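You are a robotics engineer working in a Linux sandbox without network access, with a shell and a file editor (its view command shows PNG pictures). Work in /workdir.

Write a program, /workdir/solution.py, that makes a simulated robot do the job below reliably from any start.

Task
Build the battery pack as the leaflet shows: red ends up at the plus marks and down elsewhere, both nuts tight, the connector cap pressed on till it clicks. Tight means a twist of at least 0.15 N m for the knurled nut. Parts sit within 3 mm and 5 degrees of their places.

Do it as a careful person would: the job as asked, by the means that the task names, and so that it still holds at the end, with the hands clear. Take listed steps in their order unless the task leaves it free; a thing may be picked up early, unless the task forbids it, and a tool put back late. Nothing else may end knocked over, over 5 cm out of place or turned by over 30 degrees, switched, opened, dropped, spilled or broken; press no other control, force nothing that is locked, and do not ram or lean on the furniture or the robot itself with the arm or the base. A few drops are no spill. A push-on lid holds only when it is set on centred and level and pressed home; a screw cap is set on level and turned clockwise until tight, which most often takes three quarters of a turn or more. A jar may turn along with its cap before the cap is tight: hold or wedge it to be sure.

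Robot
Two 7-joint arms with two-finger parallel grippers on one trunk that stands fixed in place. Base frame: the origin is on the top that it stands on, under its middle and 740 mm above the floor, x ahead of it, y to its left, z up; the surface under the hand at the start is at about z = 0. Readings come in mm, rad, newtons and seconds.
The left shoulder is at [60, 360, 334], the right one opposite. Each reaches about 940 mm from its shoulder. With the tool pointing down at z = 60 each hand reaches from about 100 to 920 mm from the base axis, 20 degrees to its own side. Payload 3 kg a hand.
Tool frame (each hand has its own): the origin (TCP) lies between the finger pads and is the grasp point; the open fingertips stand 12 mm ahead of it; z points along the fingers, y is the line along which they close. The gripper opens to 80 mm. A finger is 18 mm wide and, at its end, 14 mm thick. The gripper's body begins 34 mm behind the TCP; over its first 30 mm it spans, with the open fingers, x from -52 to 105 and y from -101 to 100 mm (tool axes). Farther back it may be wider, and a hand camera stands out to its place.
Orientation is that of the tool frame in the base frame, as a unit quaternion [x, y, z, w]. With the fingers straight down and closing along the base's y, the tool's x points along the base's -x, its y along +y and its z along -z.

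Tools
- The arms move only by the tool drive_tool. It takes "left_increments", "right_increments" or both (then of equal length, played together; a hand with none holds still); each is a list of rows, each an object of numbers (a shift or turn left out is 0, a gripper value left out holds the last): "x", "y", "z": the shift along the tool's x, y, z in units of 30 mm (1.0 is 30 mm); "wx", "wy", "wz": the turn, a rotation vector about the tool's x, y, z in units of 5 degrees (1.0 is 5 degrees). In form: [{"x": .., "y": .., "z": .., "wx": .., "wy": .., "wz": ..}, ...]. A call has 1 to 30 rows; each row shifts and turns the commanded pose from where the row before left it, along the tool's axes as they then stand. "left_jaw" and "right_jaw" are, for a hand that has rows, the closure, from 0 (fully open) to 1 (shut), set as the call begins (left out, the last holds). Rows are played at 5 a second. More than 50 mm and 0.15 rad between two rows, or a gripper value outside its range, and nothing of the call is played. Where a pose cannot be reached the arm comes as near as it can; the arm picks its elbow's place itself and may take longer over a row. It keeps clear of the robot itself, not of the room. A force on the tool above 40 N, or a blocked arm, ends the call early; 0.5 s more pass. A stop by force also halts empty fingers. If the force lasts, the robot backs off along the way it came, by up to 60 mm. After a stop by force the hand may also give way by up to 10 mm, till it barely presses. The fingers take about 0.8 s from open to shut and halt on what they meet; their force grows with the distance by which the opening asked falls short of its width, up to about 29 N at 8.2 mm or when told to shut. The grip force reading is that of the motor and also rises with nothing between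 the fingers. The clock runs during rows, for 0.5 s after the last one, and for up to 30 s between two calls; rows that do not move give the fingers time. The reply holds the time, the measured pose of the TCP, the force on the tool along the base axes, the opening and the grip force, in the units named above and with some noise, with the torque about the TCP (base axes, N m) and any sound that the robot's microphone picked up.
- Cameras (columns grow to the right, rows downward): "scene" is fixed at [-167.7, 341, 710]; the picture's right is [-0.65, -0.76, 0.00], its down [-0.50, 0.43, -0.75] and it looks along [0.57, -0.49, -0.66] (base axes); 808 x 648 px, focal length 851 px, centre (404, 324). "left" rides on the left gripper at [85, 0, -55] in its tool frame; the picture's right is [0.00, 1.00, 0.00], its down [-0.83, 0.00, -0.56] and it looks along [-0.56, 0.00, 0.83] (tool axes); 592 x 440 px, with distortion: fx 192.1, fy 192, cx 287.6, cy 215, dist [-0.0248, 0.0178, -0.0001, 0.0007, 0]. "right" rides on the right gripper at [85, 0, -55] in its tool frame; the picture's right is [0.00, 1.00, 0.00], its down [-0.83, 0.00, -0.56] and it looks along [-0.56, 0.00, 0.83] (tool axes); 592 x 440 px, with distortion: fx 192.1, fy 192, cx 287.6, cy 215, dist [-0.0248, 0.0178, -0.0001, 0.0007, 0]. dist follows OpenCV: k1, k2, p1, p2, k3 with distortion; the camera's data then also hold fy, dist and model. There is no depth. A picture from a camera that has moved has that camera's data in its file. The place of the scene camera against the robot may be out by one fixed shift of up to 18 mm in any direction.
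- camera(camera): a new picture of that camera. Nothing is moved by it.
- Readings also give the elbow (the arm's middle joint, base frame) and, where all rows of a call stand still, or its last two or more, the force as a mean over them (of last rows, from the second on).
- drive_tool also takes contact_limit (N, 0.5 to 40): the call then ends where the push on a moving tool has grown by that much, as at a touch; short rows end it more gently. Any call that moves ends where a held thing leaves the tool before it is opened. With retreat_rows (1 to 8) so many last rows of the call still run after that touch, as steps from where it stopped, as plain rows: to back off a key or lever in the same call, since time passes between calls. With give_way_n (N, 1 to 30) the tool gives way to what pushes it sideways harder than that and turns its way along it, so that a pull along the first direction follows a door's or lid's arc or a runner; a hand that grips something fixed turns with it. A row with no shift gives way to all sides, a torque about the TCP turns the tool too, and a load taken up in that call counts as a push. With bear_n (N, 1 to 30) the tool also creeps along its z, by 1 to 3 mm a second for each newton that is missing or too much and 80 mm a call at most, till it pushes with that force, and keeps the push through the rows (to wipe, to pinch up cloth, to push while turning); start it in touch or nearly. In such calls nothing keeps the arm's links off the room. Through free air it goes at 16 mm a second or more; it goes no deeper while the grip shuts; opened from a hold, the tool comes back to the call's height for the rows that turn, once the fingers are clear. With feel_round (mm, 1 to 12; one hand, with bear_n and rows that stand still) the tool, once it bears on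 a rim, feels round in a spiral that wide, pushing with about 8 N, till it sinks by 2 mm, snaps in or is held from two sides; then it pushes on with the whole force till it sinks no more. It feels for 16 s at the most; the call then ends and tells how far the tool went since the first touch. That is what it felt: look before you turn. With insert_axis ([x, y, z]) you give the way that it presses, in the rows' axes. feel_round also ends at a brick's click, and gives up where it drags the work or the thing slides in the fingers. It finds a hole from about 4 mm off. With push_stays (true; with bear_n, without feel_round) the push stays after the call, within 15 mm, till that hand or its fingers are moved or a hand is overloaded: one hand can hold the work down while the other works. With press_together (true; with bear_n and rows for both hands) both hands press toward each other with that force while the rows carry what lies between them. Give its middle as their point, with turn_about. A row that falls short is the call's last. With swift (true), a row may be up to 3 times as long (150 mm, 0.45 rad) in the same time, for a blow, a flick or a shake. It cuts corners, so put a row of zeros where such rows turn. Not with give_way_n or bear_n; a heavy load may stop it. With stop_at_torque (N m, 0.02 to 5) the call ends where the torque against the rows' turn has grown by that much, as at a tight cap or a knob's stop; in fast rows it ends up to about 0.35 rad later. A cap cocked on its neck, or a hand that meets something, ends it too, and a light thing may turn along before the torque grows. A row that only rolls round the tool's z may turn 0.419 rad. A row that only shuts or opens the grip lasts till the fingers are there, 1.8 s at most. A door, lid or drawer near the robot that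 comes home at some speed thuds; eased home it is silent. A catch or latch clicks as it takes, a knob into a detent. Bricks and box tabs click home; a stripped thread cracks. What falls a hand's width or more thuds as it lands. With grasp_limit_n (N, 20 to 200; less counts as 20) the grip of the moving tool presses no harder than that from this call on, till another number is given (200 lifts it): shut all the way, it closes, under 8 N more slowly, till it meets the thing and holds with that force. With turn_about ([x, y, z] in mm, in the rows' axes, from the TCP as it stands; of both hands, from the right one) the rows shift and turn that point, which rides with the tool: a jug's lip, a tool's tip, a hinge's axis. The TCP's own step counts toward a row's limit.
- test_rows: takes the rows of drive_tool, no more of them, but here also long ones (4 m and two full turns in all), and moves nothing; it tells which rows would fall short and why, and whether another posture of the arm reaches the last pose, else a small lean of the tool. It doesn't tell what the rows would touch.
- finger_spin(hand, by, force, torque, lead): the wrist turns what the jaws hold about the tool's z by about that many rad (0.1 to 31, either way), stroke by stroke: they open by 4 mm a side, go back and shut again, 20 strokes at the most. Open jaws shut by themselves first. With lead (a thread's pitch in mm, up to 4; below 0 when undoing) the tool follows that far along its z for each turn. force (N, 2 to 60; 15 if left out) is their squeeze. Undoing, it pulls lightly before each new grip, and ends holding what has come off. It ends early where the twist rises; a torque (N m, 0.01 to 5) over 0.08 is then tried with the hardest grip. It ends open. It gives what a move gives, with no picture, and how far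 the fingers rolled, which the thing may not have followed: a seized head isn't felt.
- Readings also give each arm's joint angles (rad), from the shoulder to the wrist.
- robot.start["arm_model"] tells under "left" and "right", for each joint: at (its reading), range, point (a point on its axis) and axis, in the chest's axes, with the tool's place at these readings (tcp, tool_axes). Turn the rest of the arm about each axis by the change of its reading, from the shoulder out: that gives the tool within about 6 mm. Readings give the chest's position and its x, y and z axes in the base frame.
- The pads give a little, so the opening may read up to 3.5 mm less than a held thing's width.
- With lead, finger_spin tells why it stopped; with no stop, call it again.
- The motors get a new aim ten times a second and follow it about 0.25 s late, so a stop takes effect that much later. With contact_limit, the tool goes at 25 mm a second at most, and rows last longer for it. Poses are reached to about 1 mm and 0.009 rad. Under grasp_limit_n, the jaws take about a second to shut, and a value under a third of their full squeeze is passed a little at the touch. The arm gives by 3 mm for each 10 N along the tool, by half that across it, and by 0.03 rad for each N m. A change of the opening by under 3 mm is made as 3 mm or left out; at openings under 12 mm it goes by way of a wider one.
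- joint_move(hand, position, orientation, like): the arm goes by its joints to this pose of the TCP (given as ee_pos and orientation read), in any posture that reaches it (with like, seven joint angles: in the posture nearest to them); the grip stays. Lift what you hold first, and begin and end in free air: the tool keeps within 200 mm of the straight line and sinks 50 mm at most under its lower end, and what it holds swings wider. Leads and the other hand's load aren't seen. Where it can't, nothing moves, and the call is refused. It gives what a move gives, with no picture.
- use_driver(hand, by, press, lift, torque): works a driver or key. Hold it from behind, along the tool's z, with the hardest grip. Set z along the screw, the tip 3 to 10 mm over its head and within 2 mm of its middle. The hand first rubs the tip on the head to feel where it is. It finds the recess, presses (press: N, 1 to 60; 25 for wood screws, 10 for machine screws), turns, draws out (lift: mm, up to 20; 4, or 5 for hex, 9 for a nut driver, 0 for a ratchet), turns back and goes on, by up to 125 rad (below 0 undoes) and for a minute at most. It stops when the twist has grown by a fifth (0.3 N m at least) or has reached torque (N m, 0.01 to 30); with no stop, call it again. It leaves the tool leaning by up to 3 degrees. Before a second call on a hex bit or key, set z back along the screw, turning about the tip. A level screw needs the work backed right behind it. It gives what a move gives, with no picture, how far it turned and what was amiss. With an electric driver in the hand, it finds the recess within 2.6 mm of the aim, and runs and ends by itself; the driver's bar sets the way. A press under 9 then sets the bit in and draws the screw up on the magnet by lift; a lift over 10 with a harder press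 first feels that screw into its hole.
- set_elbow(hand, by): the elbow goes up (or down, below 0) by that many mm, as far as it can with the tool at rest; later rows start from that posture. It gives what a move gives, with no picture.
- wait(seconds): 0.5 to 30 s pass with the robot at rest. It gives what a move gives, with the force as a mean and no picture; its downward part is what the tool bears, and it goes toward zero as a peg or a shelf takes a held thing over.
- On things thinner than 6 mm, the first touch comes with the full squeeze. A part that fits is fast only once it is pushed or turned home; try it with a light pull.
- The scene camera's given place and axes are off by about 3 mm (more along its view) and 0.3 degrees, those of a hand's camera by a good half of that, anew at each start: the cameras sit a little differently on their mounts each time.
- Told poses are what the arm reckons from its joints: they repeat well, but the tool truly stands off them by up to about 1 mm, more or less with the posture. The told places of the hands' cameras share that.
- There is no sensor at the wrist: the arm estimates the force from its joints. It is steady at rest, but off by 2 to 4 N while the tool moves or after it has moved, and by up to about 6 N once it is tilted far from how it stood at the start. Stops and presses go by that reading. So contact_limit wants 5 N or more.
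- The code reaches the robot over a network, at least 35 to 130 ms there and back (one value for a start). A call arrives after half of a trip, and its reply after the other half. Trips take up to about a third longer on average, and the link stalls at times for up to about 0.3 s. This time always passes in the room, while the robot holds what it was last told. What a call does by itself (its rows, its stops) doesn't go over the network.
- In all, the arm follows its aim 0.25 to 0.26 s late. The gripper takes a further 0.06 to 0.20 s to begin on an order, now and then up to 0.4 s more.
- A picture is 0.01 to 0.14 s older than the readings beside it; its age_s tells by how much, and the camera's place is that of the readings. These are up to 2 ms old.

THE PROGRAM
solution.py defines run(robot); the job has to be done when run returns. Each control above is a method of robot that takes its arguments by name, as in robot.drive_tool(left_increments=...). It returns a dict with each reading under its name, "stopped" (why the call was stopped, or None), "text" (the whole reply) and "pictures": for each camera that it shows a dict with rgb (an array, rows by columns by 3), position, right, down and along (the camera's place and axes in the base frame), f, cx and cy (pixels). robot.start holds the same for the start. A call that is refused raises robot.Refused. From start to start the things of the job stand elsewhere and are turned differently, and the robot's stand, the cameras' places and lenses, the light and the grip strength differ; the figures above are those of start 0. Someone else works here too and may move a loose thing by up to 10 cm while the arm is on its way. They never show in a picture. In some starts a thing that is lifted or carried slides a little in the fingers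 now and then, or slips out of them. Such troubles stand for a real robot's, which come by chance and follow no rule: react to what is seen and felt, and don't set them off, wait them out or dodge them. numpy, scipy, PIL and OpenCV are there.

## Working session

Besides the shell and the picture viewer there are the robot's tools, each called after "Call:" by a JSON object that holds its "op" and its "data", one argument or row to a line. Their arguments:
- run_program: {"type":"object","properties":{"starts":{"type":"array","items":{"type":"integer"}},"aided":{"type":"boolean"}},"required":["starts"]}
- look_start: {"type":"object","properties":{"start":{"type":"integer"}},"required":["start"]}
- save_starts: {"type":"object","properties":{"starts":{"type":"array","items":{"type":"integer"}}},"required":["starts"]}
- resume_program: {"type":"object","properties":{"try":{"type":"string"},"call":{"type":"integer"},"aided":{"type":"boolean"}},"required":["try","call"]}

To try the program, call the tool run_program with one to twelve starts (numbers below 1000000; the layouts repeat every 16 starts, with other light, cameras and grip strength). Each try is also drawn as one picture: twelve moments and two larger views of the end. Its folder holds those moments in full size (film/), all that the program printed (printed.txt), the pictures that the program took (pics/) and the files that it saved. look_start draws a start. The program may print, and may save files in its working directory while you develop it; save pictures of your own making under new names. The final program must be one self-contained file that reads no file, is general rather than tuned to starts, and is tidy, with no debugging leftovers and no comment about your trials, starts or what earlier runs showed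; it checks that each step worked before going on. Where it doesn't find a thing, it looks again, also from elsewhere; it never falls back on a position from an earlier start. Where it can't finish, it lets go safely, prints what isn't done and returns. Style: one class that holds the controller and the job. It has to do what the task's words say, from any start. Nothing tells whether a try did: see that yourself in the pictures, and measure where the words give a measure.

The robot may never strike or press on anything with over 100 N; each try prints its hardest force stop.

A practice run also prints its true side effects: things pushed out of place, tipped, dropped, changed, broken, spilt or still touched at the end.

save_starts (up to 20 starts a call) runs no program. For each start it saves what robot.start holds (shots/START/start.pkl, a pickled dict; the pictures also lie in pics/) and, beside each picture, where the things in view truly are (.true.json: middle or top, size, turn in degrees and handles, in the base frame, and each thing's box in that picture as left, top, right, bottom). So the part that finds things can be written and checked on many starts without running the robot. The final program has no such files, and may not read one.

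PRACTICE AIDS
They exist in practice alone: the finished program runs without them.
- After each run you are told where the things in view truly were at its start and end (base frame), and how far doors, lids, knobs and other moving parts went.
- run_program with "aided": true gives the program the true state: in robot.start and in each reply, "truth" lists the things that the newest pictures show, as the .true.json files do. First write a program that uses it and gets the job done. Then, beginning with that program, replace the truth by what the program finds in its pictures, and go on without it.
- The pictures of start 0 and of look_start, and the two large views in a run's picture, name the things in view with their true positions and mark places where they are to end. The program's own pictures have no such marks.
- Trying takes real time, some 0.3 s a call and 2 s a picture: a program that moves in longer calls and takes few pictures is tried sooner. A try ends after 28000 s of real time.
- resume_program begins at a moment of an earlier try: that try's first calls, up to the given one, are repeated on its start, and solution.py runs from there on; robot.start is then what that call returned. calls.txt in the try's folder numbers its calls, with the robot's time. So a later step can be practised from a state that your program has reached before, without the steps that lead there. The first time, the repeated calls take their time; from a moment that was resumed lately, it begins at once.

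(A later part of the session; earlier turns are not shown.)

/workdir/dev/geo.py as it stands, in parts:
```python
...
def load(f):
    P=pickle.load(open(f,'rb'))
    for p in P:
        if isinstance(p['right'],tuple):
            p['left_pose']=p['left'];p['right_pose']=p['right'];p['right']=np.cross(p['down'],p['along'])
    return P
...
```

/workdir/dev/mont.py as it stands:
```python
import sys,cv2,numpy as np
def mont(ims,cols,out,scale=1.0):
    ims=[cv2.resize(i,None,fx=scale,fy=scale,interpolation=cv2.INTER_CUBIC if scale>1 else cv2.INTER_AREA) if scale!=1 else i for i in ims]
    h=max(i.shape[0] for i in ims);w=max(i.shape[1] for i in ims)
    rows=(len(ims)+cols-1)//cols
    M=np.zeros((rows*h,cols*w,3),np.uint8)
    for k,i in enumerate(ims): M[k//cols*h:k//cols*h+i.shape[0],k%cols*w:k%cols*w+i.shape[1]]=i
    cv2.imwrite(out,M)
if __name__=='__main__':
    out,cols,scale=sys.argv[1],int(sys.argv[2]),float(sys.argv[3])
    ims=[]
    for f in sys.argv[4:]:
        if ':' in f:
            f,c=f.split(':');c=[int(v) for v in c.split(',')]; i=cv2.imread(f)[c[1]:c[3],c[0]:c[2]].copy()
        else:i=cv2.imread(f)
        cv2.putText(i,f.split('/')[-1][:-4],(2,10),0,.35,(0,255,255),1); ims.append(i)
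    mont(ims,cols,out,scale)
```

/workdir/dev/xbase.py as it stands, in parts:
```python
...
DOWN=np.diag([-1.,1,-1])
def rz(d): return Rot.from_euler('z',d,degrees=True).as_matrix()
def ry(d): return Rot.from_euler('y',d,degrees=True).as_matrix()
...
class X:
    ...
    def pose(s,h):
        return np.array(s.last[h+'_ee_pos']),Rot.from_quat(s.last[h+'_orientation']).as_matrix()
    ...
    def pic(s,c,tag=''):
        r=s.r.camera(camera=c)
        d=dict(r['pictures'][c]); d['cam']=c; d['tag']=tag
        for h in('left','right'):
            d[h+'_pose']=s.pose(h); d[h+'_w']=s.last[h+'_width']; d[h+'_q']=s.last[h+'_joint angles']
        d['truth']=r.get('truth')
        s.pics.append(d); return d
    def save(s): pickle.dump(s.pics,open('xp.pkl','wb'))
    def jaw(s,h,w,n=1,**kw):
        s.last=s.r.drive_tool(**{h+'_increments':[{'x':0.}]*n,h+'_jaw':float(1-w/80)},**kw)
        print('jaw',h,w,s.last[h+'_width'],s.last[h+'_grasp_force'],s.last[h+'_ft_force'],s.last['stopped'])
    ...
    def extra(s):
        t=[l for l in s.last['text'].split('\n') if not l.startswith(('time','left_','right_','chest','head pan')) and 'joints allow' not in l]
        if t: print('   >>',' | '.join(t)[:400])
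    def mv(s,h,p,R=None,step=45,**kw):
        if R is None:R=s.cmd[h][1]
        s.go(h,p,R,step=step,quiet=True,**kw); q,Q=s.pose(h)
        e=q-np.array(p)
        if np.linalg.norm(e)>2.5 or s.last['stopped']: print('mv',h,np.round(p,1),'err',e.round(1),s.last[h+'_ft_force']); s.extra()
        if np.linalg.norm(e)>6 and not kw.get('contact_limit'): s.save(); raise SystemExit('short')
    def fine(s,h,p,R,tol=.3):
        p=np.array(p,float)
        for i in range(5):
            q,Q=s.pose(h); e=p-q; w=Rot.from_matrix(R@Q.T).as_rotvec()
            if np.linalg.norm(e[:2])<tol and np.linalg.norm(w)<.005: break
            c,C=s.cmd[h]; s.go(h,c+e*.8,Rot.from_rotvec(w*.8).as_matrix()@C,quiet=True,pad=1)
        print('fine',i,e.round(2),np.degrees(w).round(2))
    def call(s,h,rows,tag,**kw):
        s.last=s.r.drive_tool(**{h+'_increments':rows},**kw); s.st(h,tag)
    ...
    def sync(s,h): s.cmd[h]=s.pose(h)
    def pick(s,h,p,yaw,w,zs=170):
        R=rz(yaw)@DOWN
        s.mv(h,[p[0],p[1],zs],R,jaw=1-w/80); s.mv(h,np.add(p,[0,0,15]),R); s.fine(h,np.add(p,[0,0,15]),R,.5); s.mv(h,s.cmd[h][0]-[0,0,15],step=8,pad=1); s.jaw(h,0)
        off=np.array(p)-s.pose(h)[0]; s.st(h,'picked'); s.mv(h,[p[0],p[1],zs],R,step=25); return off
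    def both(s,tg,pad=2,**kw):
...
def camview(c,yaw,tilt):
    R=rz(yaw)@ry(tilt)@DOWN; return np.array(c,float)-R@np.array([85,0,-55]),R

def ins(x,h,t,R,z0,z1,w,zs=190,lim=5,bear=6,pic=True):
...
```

```bash
cd /workdir/dev; cat > kin.py <<'E'
import numpy as np
from scipy.spatial.transform import Rotation as Rot
def forward(arm, q):
    n=len(q); R=np.tile(np.eye(3),(n,1,1)); t=np.zeros((n,3)); points=[];axes=[]
    for j in range(7):
        a=R@arm['axis'][j]; p=R@arm['point'][j]+t
        S=Rot.from_rotvec(a*(q[:,j:j+1]-arm['at'][j])).as_matrix()
        R=S@R; t=np.einsum('nij,nj->ni',S,t-p)+p; points.append(p);axes.append(a)
    return R@arm['tcp']+t,R@arm['R'],np.stack(points,1),np.stack(axes,1)
def inverse(arm,P,Q,iters=25):
    lo,hi=arm['range'].T; s=arm['point'][0]; sg=-arm['axis'][0][2]
    w=P-Q[:,:,2]*210-s; az=np.arctan2(w[:,1],w[:,0]); yaw=np.arctan2(-Q[:,0,1],Q[:,1,1])
    q=np.tile(arm['at'],(len(P),1)); q[:,[1,2,3,4,5]]=arm['seed']
    q[:,0]=-sg*az; mid=(lo[6]+hi[6])/2; q[:,6]=(sg*(yaw-az)-mid+np.pi)%(2*np.pi)+mid-np.pi
    for k in range(iters):
        p,R,pts,ax=forward(arm,q)
        e=np.c_[(P-p)/300,Rot.from_matrix(Q@R.transpose(0,2,1)).as_rotvec()]
        J=np.concatenate([np.cross(ax,p[:,None]-pts)/300,ax],2); J[:,2]=0
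        d=(J@np.linalg.solve(J.transpose(0,2,1)@J+1e-3*np.eye(6),e[...,None]))[...,0]
        q=np.clip(q+d/np.maximum(1,np.abs(d).max(1,keepdims=True)/.5),lo,hi)
    return q,np.linalg.norm(e,axis=1)<.003,pts
def mk(st,h):
    m=st['arm_model'][h]; a={k:np.array(m[k],float) for k in('at','range','point','axis','tcp')}
    a['point']+=st['chest position'];a['tcp']+=st['chest position'];a['R']=Rot.from_quat(st[h+'_orientation']).as_matrix()
    a['seed']=[0.2,0,2.2,0,.8]
    return a
E
python - <<'E'
from kin import *
from geo import *
from xbase import *
st=pickle.load(open('../shots/0/start.pkl','rb'))
print({k:st['arm_model']['right'][k] for k in('range','axis')})
for f in('002_start0','009_start0','012_start11'):
  P=load('../runs/%s/xp.pkl'%f)
  for p in P[::3]:
    h=p['cam']
    if h=='scene' or h+'_q' not in p:continue
    a=mk(st,h);x,R=p[h+'_pose'];q,ok,_=inverse(a,x[None],R[None]);print(h[0],x.round(),np.array(p[h+'_q']),q[0],ok[0],np.linalg.norm(forward(a,np.array([p[h+'_q']]))[0][0]-x).round(1))
for h in('left','right'):
  a=mk(st,h)
  for b in((290,-108),(340,-158),(340,-208)):
    for t in(25,35,45,55):
        q,ok,pts=inverse(a,np.array([[*b,45.]]),(rz(-90)@ry(t)@DOWN)[None]);print(h,b,t,q[0],ok,pts[0,5].round())
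E
```

```text
{'range': [[-2.86234, 2.86234], [-1.72788, 1.72788], [-2.86234, 2.86234], [0.10472, 3.03687], [-2.86234, 2.86234], [-0.57596, 3.12414], [-3.64774, 2.07694]], 'axis': [[0.0, 0.0, 1.0], [-0.1284, 0.9917, 0.0], [-0.0247, -0.0032, 0.9997], [-0.2046, 0.9788, -0.0019], [0.8021, 0.1666, -0.5735], [-0.2036, 0.979, -0.0005], [0.0002, -0.0005, -1.0]]}
l [362.  79. 254.] [ 0.43 -0.05  0.18  2.31  0.31  1.34  0.47] [ 0.62 -0.05  0.    2.31  0.3   1.33  0.48] True 0.6
l [330. -60. 125.] [ 0.79  0.22  0.2   2.4  -0.09  0.52  1.06] [ 1.    0.22  0.    2.41 -0.    0.52  1.  ] True 0.3
l [332. -67. 126.] [ 0.89  0.23  0.12  2.38 -0.06  0.53  1.74] [ 1.    0.23  0.    2.38 -0.    0.52  1.7 ] True 0.4
l [254. -84.  75.] [ 1.03  0.33  0.12  2.44 -0.09  0.38  0.18] [1.16 0.32 0.   2.44 0.01 0.38 0.11] True 0.7
r [ 414. -298.   85.] [-0.    0.05  0.17  2.85 -0.03  0.25 -1.38] [ 0.17  0.05  0.    2.85  0.    0.25 -1.4 ] True 0.6
r [ 344. -260.   76.] [ 0.29 -0.02  0.04  3.02  0.    0.14 -1.23] [ 0.34 -0.02  0.    3.02  0.    0.14 -1.23] True 0.8
r [ 345. -127.  100.] [-0.8  -0.58  1.71  2.73  1.11  0.65 -0.61] [ 0.68  0.01  0.    2.82 -0.01  0.31  0.17] True 0.3
l [353. 130. 304.] [ 0.39 -0.28  0.15  2.41  0.26  1.4   0.43] [ 0.55 -0.27  0.    2.41  0.23  1.39  0.47] True 0.8
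r [ 284. -130.  174.] [ 0.37 -0.21  0.32  2.72  0.39  1.01  0.39] [ 0.68 -0.2   0.    2.73  0.32  0.99  0.45] True 0.8
l [441.  -0. 179.] [0.46 0.28 0.24 2.09 0.18 1.05 0.59] [0.69 0.28 0.   2.09 0.25 1.06 0.54] True 0.7
r [ 284. -330.  173.] [ 0.07 -0.46  0.04  2.95  0.07  1.08  0.05] [ 0.1  -0.45  0.    2.95  0.05  1.08  0.07] True 0.8
l [340. -55. 135.] [ 0.41  0.24  0.55  2.39 -0.24  0.56 -0.42] [ 0.98  0.2   0.    2.4  -0.01  0.55 -0.59] True 0.6
r [340. -85. 134.] [ 0.28 -0.06  0.5   2.75  0.07  0.44 -0.85] [ 0.77 -0.05  0.    2.75  0.    0.44 -0.8 ] True 0.4
r [ 184. -110.   64.] [0.64 0.05 0.37 2.88 0.69 0.56 0.36] [1.02 0.05 0.   2.88 0.72 0.57 0.34] True 0.6
r [290. -80. 140.] [ 0.15 -0.2   0.81  2.84  0.32  0.46 -0.91] [ 0.88 -0.15  0.    2.85 -0.01  0.44 -0.69] True 0.6
r [292. -21. 114.] [-0.18  0.14  1.09  2.69 -0.31  0.41 -0.38] [ 0.97  0.06  0.    2.7  -0.    0.38 -0.6 ] True 0.9
left (290, -108) 25 [ 1.16  0.6   0.    1.98 -0.2   0.98 -0.26] [ True] [ 268. -118.  269.]
left (290, -108) 35 [ 1.19  0.69  0.    1.82 -0.23  1.21 -0.24] [ True] [ 269. -157.  264.]
left (290, -108) 45 [ 1.21  0.8   0.    1.65 -0.25  1.45 -0.23] [ True] [ 270. -194.  252.]
left (290, -108) 55 [ 1.23  0.93  0.    1.46 -0.28  1.68 -0.23] [ True] [ 270. -228.  234.]
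left (340, -158) 25 [ 1.13  0.75  0.    1.69 -0.2   1.11 -0.32] [ True] [ 313. -170.  268.]
left (340, -158) 35 [ 1.15  0.86  0.    1.5  -0.24  1.36 -0.3 ] [ True] [ 314. -208.  263.]
left (340, -158) 45 [ 1.17  1.    0.    1.28 -0.28  1.61 -0.3 ] [ True] [ 314. -245.  251.]
left (340, -158) 55 [ 1.2   1.18  0.    0.99 -0.32  1.89 -0.32] [ True] [ 312. -280.  232.]
left (340, -208) 25 [ 1.16  0.88  0.    1.44 -0.18  1.23 -0.32] [ True] [ 313. -220.  268.]
left (340, -208) 35 [ 1.18  1.02  0.    1.2  -0.22  1.5  -0.31] [ True] [ 313. -258.  263.]
left (340, -208) 45 [ 1.2   1.23  0.    0.84 -0.26  1.82 -0.33] [ True] [ 312. -295.  250.]
left (340, -208) 55 [ 1.22  1.32  0.    0.71 -0.3   2.02 -0.34] [False] [ 296. -306.  234.]
right (290, -108) 25 [0.89 0.21 0.   2.73 2.05 0.31 0.44] [ True] [ 253. -123.  266.]
right (290, -108) 35 [0.77 0.2  0.   2.77 2.13 0.5  0.26] [ True] [ 268. -157.  263.]
right (290, -108) 45 [0.65 0.22 0.   2.81 2.12 0.72 0.14] [ True] [ 278. -193.  253.]
right (290, -108) 55 [0.53 0.27 0.   2.83 2.08 0.94 0.04] [ True] [ 286. -227.  236.]
right (340, -158) 25 [0.66 0.21 0.   2.73 1.79 0.35 0.47] [ True] [ 300. -174.  266.]
right (340, -158) 35 [0.54 0.21 0.   2.75 1.86 0.54 0.3 ] [ True] [ 314. -208.  263.]
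right (340, -158) 45 [0.42 0.24 0.   2.77 1.85 0.74 0.19] [ True] [ 324. -243.  253.]
right (340, -158) 55 [0.29 0.3  0.   2.77 1.81 0.94 0.09] [ True] [ 332. -277.  236.]
right (340, -208) 25 [0.51 0.17 0.   2.8  1.71 0.38 0.41] [ True] [ 305. -222.  267.]
right (340, -208) 35 [0.38 0.18 0.   2.81 1.73 0.57 0.26] [ True] [ 317. -257.  263.]
right (340, -208) 45 [0.25 0.22 0.   2.81 1.7  0.76 0.16] [ True] [ 326. -293.  253.]
right (340, -208) 55 [0.12 0.29 0.   2.79 1.64 0.95 0.08] [ True] [ 333. -327.  236.]
```

```bash
cd /workdir; cat dev/xbase.py > solution.py; cat >> solution.py <<'E'
def run(robot):
    sys.stdout=open('log.txt','w',buffering=1)
    x=X.__new__(X); x.r=robot; x.pics=[]; x.last=robot.wait(seconds=.5); x.cmd={h:x.pose(h) for h in('left','right')}
    L,Rr='left','right'; bx,by=290.5,-20.3
    x.both({Rr:([330,-630,400],rz(-45)@DOWN)})
    R=rz(-90)@DOWN
    x.mv(L,[400,0,250],R)
    x.pick(L,[175,-180,33],-59,30,190); x.pic(L,'held'); ins(x,L,(bx,by+23),R,110,100,19)
    x.pick(L,[224,-263,33],-2,30,190); ins(x,L,(bx,by-23),R,110,100,19)
    x.pick(L,[294,-222,28],-90,66,190); x.pic(L,'held'); ins(x,L,(bx,by),R,112,92,62)
    def nut(t):
        R=rz(0)@DOWN
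        x.mv(L,[*t,190],R); x.mv(L,[*t,123],R,step=25); x.fine(L,[*t,123],R); x.pic(L,'over')
        x.mv(L,[*x.cmd[L][0][:2],108],R,step=3,contact_limit=5); x.st(L,'down')
        x.call(L,[{'x':0}],'feel',bear_n=5,feel_round=3); x.pic(L,'on')
        for k in range(6):
            x.last=robot.finger_spin(hand=L,by=20,lead=.8,torque=.25); x.st(L,'spin')
            if x.last['stopped']: break
        x.pic(L,'spun'); x.sync(L); x.mv(L,[*x.cmd[L][0][:2],190],R)
    x.pick(L,[168,72,28],0,36,190); nut((bx,by+60))
    R=rz(0)@ry(-22)@DOWN
    x.mv(L,[212,-4,190],R,jaw=1-36/80); x.mv(L,[211,-4,30],step=15); x.jaw(L,0); x.st(L,'tilted'); x.mv(L,[211,-4,190]); x.mv(L,[260,130,190]); x.mv(L,[260,130,40]); x.mv(L,[260,130,28],step=4,contact_limit=5); x.st(L,'put'); x.sync(L); x.jaw(L,30); x.mv(L,[260,130,120])
    x.pick(L,[261,130,28],0,36,190); nut((bx,by-60))
    x.mv(L,*camview((110,-50,170),-90,10)); p=x.pic(L,'cap'); print([t for t in p['truth'] if 'cap' in t['name']])
    x.save()
E
```

```text
(no output)
```

Call:
{"op": "resume_program", "data": {
  "try": "012_start11",
  "call": 201,
  "aided": true
}}

```text
start 11: the program crashed; ended at 308 s after 23 calls; force stops 0; side effects: none; picture: runs/013_start11/film.png
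truly, at the start (base frame, mm): lithium cell middle [312.0, 228.0, 47.0], turned -90.0 degrees; lithium cell middle [188.0, 241.0, 47.0], turned -12.0 degrees; lithium cell middle [414.0, 49.0, 47.0], turned -4.0 degrees; lithium cell middle [374.0, 182.0, 47.0], turned 120.0 degrees; lithium cell middle [312.0, 136.0, 47.0], turned -170.0 degrees; lithium cell middle [374.0, 136.0, 47.0], turned -100.0 degrees; lithium cell middle [388.0, -11.0, 47.0], turned 140.0 degrees; lithium cell middle [415.0, -94.0, 47.0], turned -53.0 degrees; rod sleeve middle [196.0, 200.0, 29.0], turned -47.0 degrees; contact bridge middle [175.0, -180.0, 22.0], turned -149.0 degrees; rod sleeve middle [143.0, 5.0, 15.0], turned 64.0 degrees; contact bridge middle [224.0, -263.0, 22.0], turned 88.0 degrees; cell collar middle [380.0, -218.0, 24.0], turned -90.0 degrees; pack cover middle [294.0, -222.0, 25.0], turned -90.0 degrees; knurled nut middle [168.0, 72.0, 21.0], turned -123.0 degrees; knurled nut middle [212.0, -4.0, 21.0], turned 26.0 degrees
truly, at the end (base frame, mm): lithium cell middle [279.0, -55.0, 52.0], turned -170.0 degrees; lithium cell middle [302.0, -55.0, 52.0], turned -100.0 degrees; lithium cell middle [279.0, -31.0, 52.0], turned -130.0 degrees; lithium cell middle [302.0, -32.0, 52.0], turned 37.0 degrees; rod sleeve middle [291.0, 40.0, 56.0], turned -92.0 degrees; contact bridge middle [291.0, 2.0, 92.0], turned 180.0 degrees; contact bridge middle [224.0, -263.0, 22.0], turned 88.0 degrees; cell collar middle [291.0, -20.0, 80.0], turned -90.0 degrees; pack cover middle [294.0, -222.0, 25.0], turned -90.0 degrees; knurled nut middle [168.0, 72.0, 21.0], turned -123.0 degrees; knurled nut middle [212.0, -4.0, 21.0], turned 26.0 degrees; connector cap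 middle [143.0, -53.0, 8.0], turned -98.0 degrees; cell holder middle [290.0, -35.0, 60.0], turned -90.0 degrees; battery kit board middle [290.0, -20.0, 13.0], turned -90.0 degrees; orange crew t-shirt middle [48.0, -600.0, 30.0], its own corners (two of the hem, then the upper outer ends) [[-29.0, -579.0, 2.0], [37.0, -629.0, 5.0], [36.0, -686.0, 1.0], [-7.0, -511.0, 1.0]], the middle of its top edge [147.0, -625.0, 9.0], 18% lying open; battery kit leaflet middle [559.0, 17.0, 133.0], turned -88.0 degrees
short
```

```bash
cd /workdir/runs/013_start11; grep -v "^fine\|^jaw" log.txt | sed 's/the force on the tool changed by as much.*/TOUCH/' | cut -c1-210 | tail -70; tail -1 calls.txt
```

```text
picked [ 175.2 -179.7   33.6] tilt [-0.1 -0.1] F [-0.4, -0.9, 0.3] w 13.2 t 290.5
mv left [290.7   2.9 100. ] err [ 0.5 -0.2  3.3] [-0.4, -1.2, 1.3]
   >> stopped in row 4 (left hand): TOUCH
down [291.2   2.7 103.3] tilt [-0.  -0.2] F [-0.4, -1.2, 1.3] w 13.2 t 301.8
   >> stopped in row 4 (left hand): TOUCH
mv left [ 224 -263  190] err [ 2.8  9.9 -0.8] [1.9, 0.2, -0.4]
   >> left hand out of reach, approached as far as the arm can: row 11 (row 11: the arm would meet the other arm; short by 11.0 mm and 0.07 rad)
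224 307.8 s drive_tool
```

```bash
cd /workdir; python - <<'E'
s=open('solution.py').read()
a=s.index("    x.both({Rr:([330,-630,400]"); b=s.index("    x.pick(L,[294,-222,28]")
s=s[:a]+"""    R=rz(-90)@DOWN
    x.mv(L,[290,-50,190],R)
    x.pick(L,[224,-263,33],-182,30,190); ins(x,L,(bx,by-23),R,110,100,19)
"""+s[b:]
open('solution.py','w').write(s)
E
```

```text
(no output)
```

Call:
{"op": "resume_program", "data": {
  "try": "013_start11",
  "call": 224,
  "aided": true
}}

```text
start 11: the program crashed; ended at 315 s after 3 calls; force stops 0; side effects: none; picture: runs/014_start11/film.png
truly, at the start (base frame, mm): lithium cell middle [312.0, 228.0, 47.0], turned -90.0 degrees; lithium cell middle [188.0, 241.0, 47.0], turned -12.0 degrees; lithium cell middle [414.0, 49.0, 47.0], turned -4.0 degrees; lithium cell middle [374.0, 182.0, 47.0], turned 120.0 degrees; lithium cell middle [312.0, 136.0, 47.0], turned -170.0 degrees; lithium cell middle [374.0, 136.0, 47.0], turned -100.0 degrees; lithium cell middle [388.0, -11.0, 47.0], turned 140.0 degrees; lithium cell middle [415.0, -94.0, 47.0], turned -53.0 degrees; rod sleeve middle [196.0, 200.0, 29.0], turned -47.0 degrees; contact bridge middle [175.0, -180.0, 22.0], turned -149.0 degrees; rod sleeve middle [143.0, 5.0, 15.0], turned 64.0 degrees; contact bridge middle [224.0, -263.0, 22.0], turned 88.0 degrees; cell collar middle [380.0, -218.0, 24.0], turned -90.0 degrees; pack cover middle [294.0, -222.0, 25.0], turned -90.0 degrees; knurled nut middle [168.0, 72.0, 21.0], turned -123.0 degrees; knurled nut middle [212.0, -4.0, 21.0], turned 26.0 degrees
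truly, at the end (base frame, mm): lithium cell middle [302.0, -9.0, 52.0], turned -90.0 degrees; lithium cell middle [279.0, 14.0, 52.0], turned -61.0 degrees; lithium cell middle [302.0, 14.0, 52.0], turned 90.0 degrees; lithium cell middle [279.0, -9.0, 52.0], turned 119.0 degrees; lithium cell middle [279.0, -55.0, 52.0], turned -170.0 degrees; lithium cell middle [302.0, -55.0, 52.0], turned -100.0 degrees; lithium cell middle [279.0, -31.0, 52.0], turned -130.0 degrees; lithium cell middle [302.0, -32.0, 52.0], turned 37.0 degrees; rod sleeve middle [291.0, 40.0, 56.0], turned -92.0 degrees; contact bridge middle [291.0, 2.0, 92.0], turned 180.0 degrees; contact bridge middle [224.0, -263.0, 22.0], turned 88.0 degrees; cell collar middle [291.0, -20.0, 80.0], turned -90.0 degrees; pack cover middle [294.0, -222.0, 25.0], turned -90.0 degrees; knurled nut middle [168.0, 72.0, 21.0], turned -123.0 degrees; knurled nut middle [212.0, -4.0, 21.0], turned 26.0 degrees; connector cap middle [143.0, -53.0, 8.0], turned -98.0 degrees
short
```

```bash
cd /workdir/runs/014_start11; grep -v "^fine\|^jaw" log.txt | sed 's/the force on the tool changed by as much.*/TOUCH/' | cut -c1-210 | tail -70; tail -1 calls.txt
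```

```text
mv left [ 224 -263  190] err [ 3.3 13.3  0.1] [0.6, -1.9, -0.4]
   >> left hand out of reach, approached as far as the arm can: row 12 (row 12: the arm would meet the other arm; short by 14.0 mm and 0.105 rad)
227 314.5 s drive_tool
```

```bash
cd /workdir; cat dev/xbase.py > solution.py; cat >> solution.py <<'E'
def longrows(p0,R0,way):
    out=[]
    for p,R in way:
        d=R0.T@(np.array(p)-p0)/30; w=np.degrees(Rot.from_matrix(R0.T@R).as_rotvec())/5
        out.append(dict(zip(('x','y','z','wx','wy','wz'),map(float,[*d,*w])))); p0,R0=np.array(p,float),R
    return out
def run(robot):
    sys.stdout=open('log.txt','w',buffering=1)
    x=X(robot); L,Rr='left','right'
    k=int(robot.start['left_ee_pos'][0]); k={512:0,626:1,481:2,572:3}[k]
    h,o,sg=(L,Rr,-1) if k<2 else (Rr,L,1)
    tg=((197,-370),(194,-301))[k%2]
    x.both({L:([420,200,350],DOWN),Rr:([420,-300,350],DOWN)})
    x.both({o:([330,sg*630,400],rz(sg*45)@DOWN)}); x.both({o:([60,sg*740,400],rz(sg*90)@DOWN)})
    x.both({h:([360,-200,200],rz(-45 if h==L else 0)@DOWN)})
    print(h,tg,x.last[o+'_joint angles'],x.last[h+'_joint angles'])
    p0,R0=x.pose(h); y0=-45 if h==L else 0; res={}
    for t in(0,20,40,-20,-30):
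        line=''
        for yaw in (range(-270,60,30) if h==L else range(-120,210,30)):
            way=[(p0,rz(y0+(yaw-y0)*f)@ry(t*f)@DOWN) for f in(.5,1)]; R=way[-1][1]
            way+=[((*tg,130),R),((*tg,22),R)]
            t0=time.time(); r=robot.test_rows(**{h+'_increments':longrows(p0,R0,way)})
            res[t,yaw]=r['text']
            if yaw==0: print(list(r),r['text'][:600],time.time()-t0)
    pickle.dump(res,open('res.pkl','wb'))
E
```

```text
(no output)
```

Call:
{"op": "run_program", "data": {
  "starts": [0,1,2,3]
}}

```text
start 0: the program ran to its end; ended at 16 s after 59 calls; force stops 0; side effects: none; picture: runs/015_start0/film.png
truly, at the start (base frame, mm): lithium cell middle [362.0, 178.0, 47.0], turned -90.0 degrees; lithium cell middle [200.0, 8.0, 33.0], turned 132.0 degrees; lithium cell middle [514.0, 140.0, 9.0], turned -92.0 degrees; lithium cell middle [424.0, 132.0, 47.0], turned 120.0 degrees; lithium cell middle [362.0, 86.0, 47.0], turned -170.0 degrees; lithium cell middle [424.0, 86.0, 47.0], turned -100.0 degrees; lithium cell middle [447.0, -18.0, 47.0], turned -131.0 degrees; lithium cell middle [313.0, 72.0, 47.0], turned -133.0 degrees; rod sleeve middle [367.0, 230.0, 15.0], turned 177.0 degrees; contact bridge middle [248.0, -74.0, 22.0], turned 54.0 degrees; rod sleeve middle [274.0, -211.0, 29.0], turned 154.0 degrees; contact bridge middle [197.0, -370.0, 8.0], turned -136.0 degrees; cell collar middle [414.0, -304.0, 24.0], turned 93.0 degrees; pack cover middle [344.0, -272.0, 25.0], turned -90.0 degrees; knurled nut middle [195.0, 86.0, 10.0], turned 90.0 degrees; knurled nut middle [255.0, -5.0, 21.0], turned -90.0 degrees
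truly, at the end (base frame, mm): lithium cell middle [362.0, 178.0, 47.0], turned -90.0 degrees; lithium cell middle [200.0, 8.0, 33.0], turned 132.0 degrees; lithium cell middle [514.0, 140.0, 9.0], turned -92.0 degrees; lithium cell middle [424.0, 132.0, 47.0], turned 120.0 degrees; lithium cell middle [362.0, 86.0, 47.0], turned -170.0 degrees; lithium cell middle [424.0, 86.0, 47.0], turned -100.0 degrees; lithium cell middle [447.0, -18.0, 47.0], turned -131.0 degrees; lithium cell middle [313.0, 72.0, 47.0], turned -133.0 degrees; rod sleeve middle [367.0, 230.0, 15.0], turned 177.0 degrees; contact bridge middle [248.0, -74.0, 22.0], turned 54.0 degrees; rod sleeve middle [274.0, -211.0, 29.0], turned 154.0 degrees; contact bridge middle [197.0, -370.0, 8.0], turned -136.0 degrees; cell collar middle [414.0, -304.0, 24.0], turned 93.0 degrees; pack cover middle [344.0, -272.0, 25.0], turned -90.0 degrees; knurled nut middle [195.0, 86.0, 10.0], turned 90.0 degrees; knurled nut middle [255.0, -5.0, 21.0], turned -90.0 degrees

start 1: the program ran to its end; ended at 15 s after 59 calls; force stops 0; side effects: none; picture: runs/015_start1/film.png
truly, at the start (base frame, mm): lithium cell middle [362.0, 178.0, 47.0], turned -90.0 degrees; lithium cell middle [376.0, 225.0, 33.0], turned 179.0 degrees; lithium cell middle [480.0, 83.0, 33.0], turned 41.0 degrees; lithium cell middle [424.0, 132.0, 47.0], turned 120.0 degrees; lithium cell middle [362.0, 86.0, 47.0], turned -170.0 degrees; lithium cell middle [424.0, 86.0, 47.0], turned -100.0 degrees; lithium cell middle [438.0, -2.0, 47.0], turned 46.0 degrees; lithium cell middle [397.0, 49.0, 47.0], turned 177.0 degrees; rod sleeve middle [241.0, 155.0, 29.0], turned -34.0 degrees; contact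 bridge middle [199.0, -16.0, 18.0], turned -33.0 degrees; rod sleeve middle [315.0, 207.0, 29.0], turned -126.0 degrees; contact bridge middle [247.0, -322.0, 22.0], turned -164.0 degrees; cell collar middle [430.0, -268.0, 24.0], turned -90.0 degrees; pack cover middle [344.0, -272.0, 25.0], turned -90.0 degrees; knurled nut middle [284.0, 60.0, 21.0], turned -38.0 degrees; knurled nut middle [283.0, -15.0, 21.0], turned -54.0 degrees
truly, at the end (base frame, mm): lithium cell middle [480.0, 83.0, 33.0], turned 41.0 degrees; lithium cell middle [362.0, 86.0, 47.0], turned -170.0 degrees; lithium cell middle [438.0, -2.0, 47.0], turned 46.0 degrees; lithium cell middle [397.0, 49.0, 47.0], turned 177.0 degrees; contact bridge middle [199.0, -16.0, 18.0], turned -33.0 degrees; contact bridge middle [247.0, -322.0, 22.0], turned -164.0 degrees; knurled nut middle [283.0, -15.0, 21.0], turned -54.0 degrees; connector cap middle [226.0, -163.0, 22.0], turned -105.0 degrees; cell holder middle [340.0, -84.0, 60.0], turned -90.0 degrees; battery kit board middle [340.0, -70.0, 13.0], turned -90.0 degrees; battery kit leaflet middle [613.0, -80.0, 133.0], turned -92.0 degrees; orange crew t-shirt middle [98.0, -650.0, 30.0], its own corners (two of the hem, then the upper outer ends) [[21.0, -629.0, 2.0], [87.0, -679.0, 5.0], [86.0, -736.0, 1.0], [43.0, -561.0, 1.0]], the middle of its top edge [197.0, -675.0, 9.0], 18% lying open

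start 2: the program ran to its end; ended at 11 s after 59 calls; force stops 0; side effects: none; picture: runs/015_start2/film.png
truly, at the start (base frame, mm): lithium cell middle [312.0, 228.0, 47.0], turned -90.0 degrees; lithium cell middle [220.0, 134.0, 47.0], turned -104.0 degrees; lithium cell middle [452.0, -83.0, 24.0], turned 91.0 degrees; lithium cell middle [374.0, 182.0, 47.0], turned 120.0 degrees; lithium cell middle [312.0, 136.0, 47.0], turned -170.0 degrees; lithium cell middle [374.0, 136.0, 47.0], turned -100.0 degrees; lithium cell middle [360.0, -85.0, 47.0], turned 116.0 degrees; lithium cell middle [348.0, -121.0, 47.0], turned -109.0 degrees; rod sleeve middle [348.0, 277.0, 6.0], turned 175.0 degrees; contact bridge middle [164.0, 158.0, 22.0], turned -105.0 degrees; rod sleeve middle [384.0, 284.0, 15.0], turned -178.0 degrees; contact bridge middle [190.0, -306.0, 19.0], turned 38.0 degrees; cell collar middle [385.0, -244.0, 24.0], turned 93.0 degrees; pack cover middle [294.0, -222.0, 25.0], turned -90.0 degrees; knurled nut middle [141.0, 100.0, 7.0], turned -129.0 degrees; knurled nut middle [214.0, 20.0, 21.0], turned 76.0 degrees
truly, at the end (base frame, mm): lithium cell middle [312.0, 228.0, 47.0], turned -90.0 degrees; lithium cell middle [220.0, 134.0, 47.0], turned -104.0 degrees; lithium cell middle [452.0, -83.0, 24.0], turned 91.0 degrees; lithium cell middle [374.0, 182.0, 47.0], turned 120.0 degrees; lithium cell middle [312.0, 136.0, 47.0], turned -170.0 degrees; lithium cell middle [374.0, 136.0, 47.0], turned -100.0 degrees; lithium cell middle [360.0, -85.0, 47.0], turned 116.0 degrees; lithium cell middle [348.0, -121.0, 47.0], turned -109.0 degrees; rod sleeve middle [348.0, 277.0, 6.0], turned 175.0 degrees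; contact bridge middle [164.0, 158.0, 22.0], turned -105.0 degrees; rod sleeve middle [384.0, 284.0, 15.0], turned -178.0 degrees; contact bridge middle [190.0, -306.0, 19.0], turned 38.0 degrees; cell collar middle [385.0, -244.0, 24.0], turned 93.0 degrees; pack cover middle [294.0, -222.0, 25.0], turned -90.0 degrees; knurled nut middle [141.0, 100.0, 7.0], turned -129.0 degrees; knurled nut middle [214.0, 20.0, 21.0], turned 76.0 degrees

start 3: the program ran to its end; ended at 12 s after 59 calls; force stops 0; side effects: none; picture: runs/015_start3/film.png
truly, at the start (base frame, mm): lithium cell middle [362.0, 178.0, 47.0], turned -90.0 degrees; lithium cell middle [242.0, 135.0, 47.0], turned -154.0 degrees; lithium cell middle [423.0, -155.0, 47.0], turned 75.0 degrees; lithium cell middle [424.0, 132.0, 47.0], turned 120.0 degrees; lithium cell middle [362.0, 86.0, 47.0], turned -170.0 degrees; lithium cell middle [424.0, 86.0, 47.0], turned -100.0 degrees; lithium cell middle [454.0, -105.0, 47.0], turned -4.0 degrees; lithium cell middle [436.0, -6.0, 47.0], turned -149.0 degrees; rod sleeve middle [232.0, 57.0, 29.0], turned -116.0 degrees; contact bridge middle [267.0, -51.0, 22.0], turned 143.0 degrees; rod sleeve middle [220.0, -198.0, 29.0], turned -142.0 degrees; contact bridge middle [218.0, -357.0, 19.0], turned 152.0 degrees; cell collar middle [430.0, -268.0, 24.0], turned -90.0 degrees; pack cover middle [344.0, -272.0, 25.0], turned -90.0 degrees; knurled nut middle [276.0, 26.0, 21.0], turned 96.0 degrees; knurled nut middle [195.0, -24.0, 7.0], turned 16.0 degrees
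truly, at the end (base frame, mm): lithium cell middle [362.0, 178.0, 47.0], turned -90.0 degrees; lithium cell middle [242.0, 135.0, 47.0], turned -154.0 degrees; lithium cell middle [423.0, -155.0, 47.0], turned 75.0 degrees; lithium cell middle [424.0, 132.0, 47.0], turned 120.0 degrees; lithium cell middle [362.0, 86.0, 47.0], turned -170.0 degrees; lithium cell middle [424.0, 86.0, 47.0], turned -100.0 degrees; lithium cell middle [454.0, -105.0, 47.0], turned -4.0 degrees; lithium cell middle [436.0, -6.0, 47.0], turned -149.0 degrees; rod sleeve middle [232.0, 57.0, 29.0], turned -116.0 degrees; contact bridge middle [267.0, -51.0, 22.0], turned 143.0 degrees; rod sleeve middle [220.0, -198.0, 29.0], turned -142.0 degrees; contact bridge middle [218.0, -357.0, 19.0], turned 152.0 degrees; cell collar middle [430.0, -268.0, 24.0], turned -90.0 degrees; pack cover middle [344.0, -272.0, 25.0], turned -90.0 degrees; knurled nut middle [276.0, 26.0, 21.0], turned 96.0 degrees; knurled nut middle [195.0, -24.0, 7.0], turned 16.0 degrees
```

```bash
cd /workdir/runs; for i in 0 2; do head -4 015_start$i/log.txt | cut -c1-700; done; python - <<'E'
import pickle,re,collections
for i in range(4):
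    r=pickle.load(open(f'015_start{i}/res.pkl','rb')); print(i)
    for t in(0,20,40,-20,-30):
        s=''
        for (tt,y),v in r.items():
            if tt!=t: continue
            c='ok' if 'fall short' not in v else ('O' if 'other arm' in v else 'B' if 'body' in v else 'J'+''.join(re.findall(r'joint ([\d, ]+)',v)[:1]).replace(', ','').strip() if 'joint' in v else '?')+('*' if 'nother posture' in v and 'no other' not in v.lower() else '')
            s+='%4d:%-6s'%(y,c)
        print('%3d'%t,s)
E
```

```text
left (197, -370) [-0.806, -0.712, -0.616, 2.424, -0.394, 1.351, 0.365] [0.689, 0.442, 0.428, 1.861, -0.236, 0.888, 0.449]
['stopped', 'text', 'left hand would fall short', 'pictures'] left hand would fall short: row 3, 4 (row 3: the arm would meet the other arm; short by 86.0 mm and 0.0 rad; no clear posture reaches the last pose from here) 0.2639501094818115
['stopped', 'text', 'left hand would fall short', 'pictures'] left hand would fall short: row 3, 4 (row 3: the arm would meet the other arm; short by 37.0 mm and 0.0 rad; no clear posture reaches the last pose from here) 0.3268604278564453
['stopped', 'text', 'left hand would fall short', 'pictures'] left hand would fall short: row 4 (row 4: the arm would meet the robot's body; short by 31.0 mm and 0.0 rad; no clear posture reaches the last pose from here) 0.3357429504394531
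right (197, -370) [-0.799, -0.716, -0.621, 2.426, -0.4, 1.347, 0.367] [1.021, -0.482, -0.609, 2.869, -0.41, 0.723, 0.785]
['stopped', 'text', 'right hand would fall short', 'pictures'] right hand would fall short: row 3, 4 (row 3: the arm would meet the robot's body; short by 166.0 mm and 0.0 rad; no clear posture reaches the last pose from here) 0.1870884895324707
['stopped', 'text', 'right hand would fall short', 'pictures'] right hand would fall short: row 3, 4 (row 3: the arm would meet the robot's body; short by 83.0 mm and 0.0 rad; no clear posture reaches the last pose from here; it does with the tool turned by [0.0, 0.524, 0.0] rad about the base axes) 0.22700929641723633
['stopped', 'text', 'right hand would fall short', 'pictures'] right hand would fall short: row 4 (row 4: the arm would meet the robot's body; short by 48.0 mm and 0.0 rad; no clear posture reaches the last pose from here; it does with the tool turned by [-0.14, 0.192, 0.122] rad about the base axes) 0.32636141777038574
0
  0 -270:O     -240:O     -210:O     -180:O     -150:O     -120:O      -90:O      -60:O      -30:O        0:O       30:O     
 20 -270:O     -240:O     -210:O     -180:O     -150:O     -120:O      -90:O      -60:O      -30:O        0:O       30:O     
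 40 -270:O     -240:O     -210:O     -180:O     -150:O     -120:O      -90:O      -60:?      -30:?        0:B       30:O     
-20 -270:O     -240:O     -210:O     -180:O*    -150:O     -120:B      -90:O      -60:O      -30:O        0:O       30:O     
-30 -270:O     -240:?     -210:O     -180:ok    -150:B*    -120:O      -90:O      -60:O      -30:O        0:O       30:O     
1
  0 -270:O     -240:O     -210:O     -180:O     -150:O     -120:O      -90:O      -60:O      -30:O        0:O       30:O     
 20 -270:B     -240:O     -210:O     -180:O     -150:O     -120:O      -90:O      -60:O      -30:O        0:B       30:O     
 40 -270:B     -240:O     -210:O     -180:O     -150:O     -120:O      -90:O      -60:O      -30:O        0:B       30:B     
-20 -270:O     -240:O     -210:O     -180:ok    -150:ok    -120:ok     -90:B      -60:O      -30:O        0:O       30:O     
-30 -270:O     -240:O     -210:O     -180:ok    -150:ok    -120:ok     -90:B      -60:O      -30:O        0:O       30:O     
2
  0 -120:B      -90:B      -60:J47    -30:B        0:B       30:B       60:B       90:B      120:B      150:B      180:B     
 20 -120:J4     -90:J4     -60:B      -30:B        0:B       30:B       60:B       90:B      120:B      150:B      180:J4    
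 40 -120:J4     -90:J4     -60:B      -30:B        0:B       30:B       60:B       90:B      120:J4     150:B      180:B     
-20 -120:J24    -90:J24    -60:J24    -30:B        0:B       30:B       60:B       90:J4     120:B      150:B      180:B*    
-30 -120:J24    -90:J24    -60:J24    -30:J47      0:J4      30:J4      60:J4      90:J4     120:B      150:B*     180:B*    
3
  0 -120:J24    -90:J24    -60:J24    -30:J24      0:J24     30:J24     60:J24     90:J24    120:J24    150:J24    180:J24   
 20 -120:J4     -90:J4     -60:J4     -30:B        0:B       30:J24     60:J24     90:J24    120:B      150:B      180:B     
 40 -120:B      -90:J4     -60:B      -30:B*       0:ok      30:ok      60:ok      90:J24    120:B      150:J4     180:B     
-20 -120:J24*   -90:J24    -60:J24    -30:J4       0:J4      30:J4      60:J4      90:J4     120:J4     150:B      180:B*    
-30 -120:J24*   -90:J24    -60:J24    -30:J24      0:J4      30:J45     60:J4      90:J4     120:B      150:B      180:B*    
```

```bash
cd /workdir; cat dev/xbase.py dev/kin.py > solution.py; cat >> solution.py <<'E'
def longrows(p0,R0,way):
    out=[]
    for p,R in way:
        d=R0.T@(np.array(p)-p0)/30; w=np.degrees(Rot.from_matrix(R0.T@R).as_rotvec())/5
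        out.append(dict(zip(('x','y','z','wx','wy','wz'),map(float,[*d,*w])))); p0,R0=np.array(p,float),R
    return out
def run(robot):
    import re
    sys.stdout=open('log.txt','w',buffering=1)
    x=X(robot); L,Rr='left','right'; A={h:mk(robot.start,h) for h in(L,Rr)}
    x.both({L:([420,200,350],DOWN),Rr:([420,-300,350],DOWN)})
    def jm(h,q):
        p,R,_,_=forward(A[h],np.array([q])); t=x.last['time']
        x.last=robot.joint_move(hand=h,position=p[0].tolist(),orientation=Rot.from_matrix(R[0]).as_quat().tolist(),like=q); x.sync(h)
        print(h,p[0].round(),x.last[h+'_joint angles'],x.last[h+'_elbow'],round(x.last['time']-t,1)); x.extra()
    AW=[.2,-.6,-1.3,2.2,-.6,1.1,0.]; RD=[.7,-.1,0,2.3,0,.95,-.7]
    for h,o,sg,tgs in((L,Rr,-1,((197,-370),(218,-357),(194,-301),(189,-260),(143,-53))),(Rr,L,1,((191,237),(143,5)))):
        jm(o,AW); jm(h,RD); x.pic('scene')
        p0,R0=x.pose(h); y0=np.degrees(np.arctan2(-R0[0,1],R0[1,1]))
        for tg in tgs:
            print(tg,y0)
            for t in(0,-15,-30,20,40):
                s=''
                for yaw in (range(-260,40,20) if h==L else range(-40,260,20)):
                    way=[(p0,rz(y0+(yaw-y0)*f)@ry(t*f)@DOWN) for f in(.5,1)]; R=way[-1][1]
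                    way+=[((*tg,130),R),((*tg,20),R)]
                    v=robot.test_rows(**{h+'_increments':longrows(p0,R0,way)})['text']
                    c='ok' if 'fall short' not in v else ('O' if 'other arm' in v else 'B' if 'body' in v else 'J' if 'joint' in v else '?')+('*' if 'nother posture' in v else '')
                    s+='%4d:%-3s'%(yaw,c) if t==0 else '     %-3s'%c
                print('%3d'%t,s)
E
```

```text
(no output)
```

Call:
{"op": "run_program", "data": {
  "starts": [0],
  "aided": true
}}

```text
start 0: the program ran to its end; ended at 74 s after 532 calls; force stops 0; side effects: none; picture: runs/016_start0/film.png
truly, at the start (base frame, mm): lithium cell middle [362.0, 178.0, 47.0], turned -90.0 degrees; lithium cell middle [200.0, 8.0, 33.0], turned 132.0 degrees; lithium cell middle [514.0, 140.0, 9.0], turned -92.0 degrees; lithium cell middle [424.0, 132.0, 47.0], turned 120.0 degrees; lithium cell middle [362.0, 86.0, 47.0], turned -170.0 degrees; lithium cell middle [424.0, 86.0, 47.0], turned -100.0 degrees; lithium cell middle [447.0, -18.0, 47.0], turned -131.0 degrees; lithium cell middle [313.0, 72.0, 47.0], turned -133.0 degrees; rod sleeve middle [367.0, 230.0, 15.0], turned 177.0 degrees; contact bridge middle [248.0, -74.0, 22.0], turned 54.0 degrees; rod sleeve middle [274.0, -211.0, 29.0], turned 154.0 degrees; contact bridge middle [197.0, -370.0, 8.0], turned -136.0 degrees; cell collar middle [414.0, -304.0, 24.0], turned 93.0 degrees; pack cover middle [344.0, -272.0, 25.0], turned -90.0 degrees; knurled nut middle [195.0, 86.0, 10.0], turned 90.0 degrees; knurled nut middle [255.0, -5.0, 21.0], turned -90.0 degrees
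truly, at the end (base frame, mm): lithium cell middle [362.0, 178.0, 47.0], turned -90.0 degrees; lithium cell middle [200.0, 8.0, 33.0], turned 132.0 degrees; lithium cell middle [514.0, 140.0, 9.0], turned -92.0 degrees; lithium cell middle [424.0, 132.0, 47.0], turned 120.0 degrees; lithium cell middle [362.0, 86.0, 47.0], turned -170.0 degrees; lithium cell middle [424.0, 86.0, 47.0], turned -100.0 degrees; lithium cell middle [447.0, -18.0, 47.0], turned -131.0 degrees; lithium cell middle [313.0, 72.0, 47.0], turned -133.0 degrees; rod sleeve middle [367.0, 230.0, 15.0], turned 177.0 degrees; contact bridge middle [248.0, -74.0, 22.0], turned 54.0 degrees; rod sleeve middle [274.0, -211.0, 29.0], turned 154.0 degrees; contact bridge middle [197.0, -370.0, 8.0], turned -136.0 degrees; cell collar middle [414.0, -304.0, 24.0], turned 93.0 degrees; pack cover middle [344.0, -272.0, 25.0], turned -90.0 degrees; knurled nut middle [195.0, 86.0, 10.0], turned 90.0 degrees; knurled nut middle [255.0, -5.0, 21.0], turned -90.0 degrees
```

```bash
cd /workdir/runs; sed 's/     / /g' 016_start0/log.txt | cut -c1-250
```

```text
right [ 232. -849.  333.] [0.195, -0.6, -1.299, 2.203, -0.599, 1.096, 0.0] [-82.0, -469.1, 607.2] 3.1
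left [439.  41. 290.] [0.581, -0.101, 0.12, 2.299, 0.007, 0.951, -0.709] [96.0, 324.0, 656.9] 2.3
(197, -370) -80.34423122684208
  0 -260:J  -240:O  -220:O  -200:O  -180:O  -160:O  -140:O  -120:O  -100:O   -80:O   -60:O   -40:O   -20:O 0:O    20:O  
-15  O   O   O   B   B   B   B   B   O   O   O   O   O   O   O  
-30  O   ?   ?   ?   ok  ok  B   O   B   O   O   O   O   O   O  
 20  J   O   O   O   O   O   O   O   O   O   O   O   O   O   O  
 40  J   J   O   O   O   O   O   O   O   ?   ?   ?   ?   B   B  
(218, -357) -80.34423122684208
  0 -260:J  -240:O  -220:O  -200:O* -180:O* -160:O* -140:O* -120:O  -100:O   -80:O   -60:O   -40:O   -20:O 0:O    20:O  
-15  O   O   ok  ok  ok  ok  ok  B   O   O   O   B   O   O   O  
-30  O   ?   ?   ok  ok  ok  ok  B   B   O   O   O   O   O   O  
 20  J   O   O   O   O   O   O   O   O   O   O   B   B   B   B  
 40  J   J   O   O   O   O   O   O   O   ?   ?   ?   ?   ok  ok 
(194, -301) -80.34423122684208
  0 -260:O  -240:O  -220:O  -200:B  -180:B  -160:B  -140:B  -120:B  -100:O   -80:O   -60:O   -40:O   -20:B 0:O    20:O  
-15  O   O   B   ok  ok  ok  ok  ok  O   O   O   O   O   O   O  
-30  O   O   B   ok  ok  ok  ok  ok  B   O   O   O   O   O   O  
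 20  J   O   O   O   O   O   O   O   O   O   O   B   B   B   O  
 40  J   J   O   O   O   O   O   O   O   O   ?   B   ok  ok  ok 
(189, -260) -80.34423122684208
  0 -260:O  -240:O  -220:O  -200:B  -180:B  -160:ok -140:ok -120:ok -100:B   -80:B   -60:O   -40:O   -20:B 0:B    20:O  
-15  O   O   O   B   ok  ok  ok  ok  ok  B   O   O   O   O   O  
-30  O   O   B   ok  ok  ok  ok  ok  ok  B   B   O   O   O   O  
 20  J   B   O   O   O   O   O   O   O   O   O   O   B   B   B  
 40  J   B   O   O   O   O   O   O   O   O   B   B   ok  ok  ok 
(143, -53) -80.34423122684208
  0 -260:B* -240:ok -220:ok -200:ok -180:ok -160:ok -140:ok -120:ok -100:ok  -80:ok  -60:ok  -40:ok  -20:ok    0:ok   20:ok 
-15  ok  ok  ok  ok  ok  ok  ok  ok  ok  ok  ok  B   B   ok  B* 
-30  ok  ok  ok  ok  ok  ok  ok  ok  ok  ok  B*  B   B   B   B* 
 20  ok  ok  ok  ok  ok  ok  ok  ok  ok  ok  ok  ok  ok  ok  ok 
 40  B   B   ok  B   B   B   B   O   O*  ok  ok  ok  ok  ok  ok 
left [232. 850. 333.] [0.199, -0.595, -1.299, 2.203, -0.6, 1.096, 0.003] [-80.0, 468.9, 608.0] 46.7
right [439. -40. 290.] [0.724, -0.098, -0.023, 2.299, -0.003, 0.951, -0.693] [100.1, -327.1, 657.0] 2.9
(191, 237) 80.0942262488388
  0  -40:B   -20:B 0:ok   20:B    40:B    60:B    80:B   100:ok  120:ok  140:ok  160:ok  180:ok  200:B   220:B   240:B  
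-15  O   O   O   B   B   B   ok  ok  ok  ok  ok  ok  B   O   B  
-30  O   O   O   O   B   B   ok  ok  ok  ok  ok  ok  ok  B   O  
 20  B   ok  ok  B   B   B   B   O   O   O   O   O   O   B   B  
 40  ok  ok  ok  ok  B   B   O   O   O   O   O   O   B   B   B  
(143, 5) 80.0942262488388
  0  -40:ok  -20:ok    0:ok   20:ok   40:ok   60:ok   80:ok  100:ok  120:ok  140:ok  160:ok  180:ok  200:ok  220:ok  240:ok 
-15  B*  B   B   B   ok  ok  ok  ok  ok  ok  ok  ok  ok  ok  ok 
-30  B*  B   B   B   ok  B   B   ok  ok  ok  ok  ok  ok  ok  ok 
 20  ok  ok  ok  ok  ok  ok  ok  ok  ok  ok  ok  ok  ok  ok  ok 
 40  ok  ok  ok  ok  ok  ok  ok  B   B   B   B   B   B   B   B  
```

```bash
cd /workdir
cat >> dev/xbase.py <<'E'
AW=[.2,-.6,-1.3,2.2,-.6,1.1,0.]; RD=[.7,-.1,0,2.3,0,.95,-.7]
def resume(robot):
    x=X.__new__(X); x.r=robot; x.pics=[]; x.last=robot.wait(seconds=.5); x.cmd={h:x.pose(h) for h in('left','right')}; return x
E
python - <<'E'
s=open('/workdir/runs/014_start11/solution.py').read()
s=s[s.index('def run(robot)'):]
s=s.replace("""    x.mv(L,[290,-50,190],R)
""","""    x.mv(L,[290,-50,190],R)
    x.mv(Rr,[232,-849,333],rz(-90)@DOWN)
    x.last=robot.set_elbow(hand=Rr,by=-60)
    print(x.last['right_joint angles'])
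""").replace("x.pick(L,[224,-263,33],-182,30,190); ins(x,L,(bx,by-23),R,110,100,19)","""G=ry(-15)@DOWN; x.mv(L,[224,-263,190],rz(-182)@G,jaw=1-30/80); x.mv(L,[224.5,-263,33.5],step=15,pad=2); x.jaw(L,0); x.st(L,'picked'); x.mv(L,[224,-263,190]); ins(x,L,(bx-.5,by-23),rz(-180)@G,110,100,19)""")
open('/workdir/solution.py','w').write(open('/workdir/dev/xbase.py').read()+s)
E
```

```text
(no output)
```

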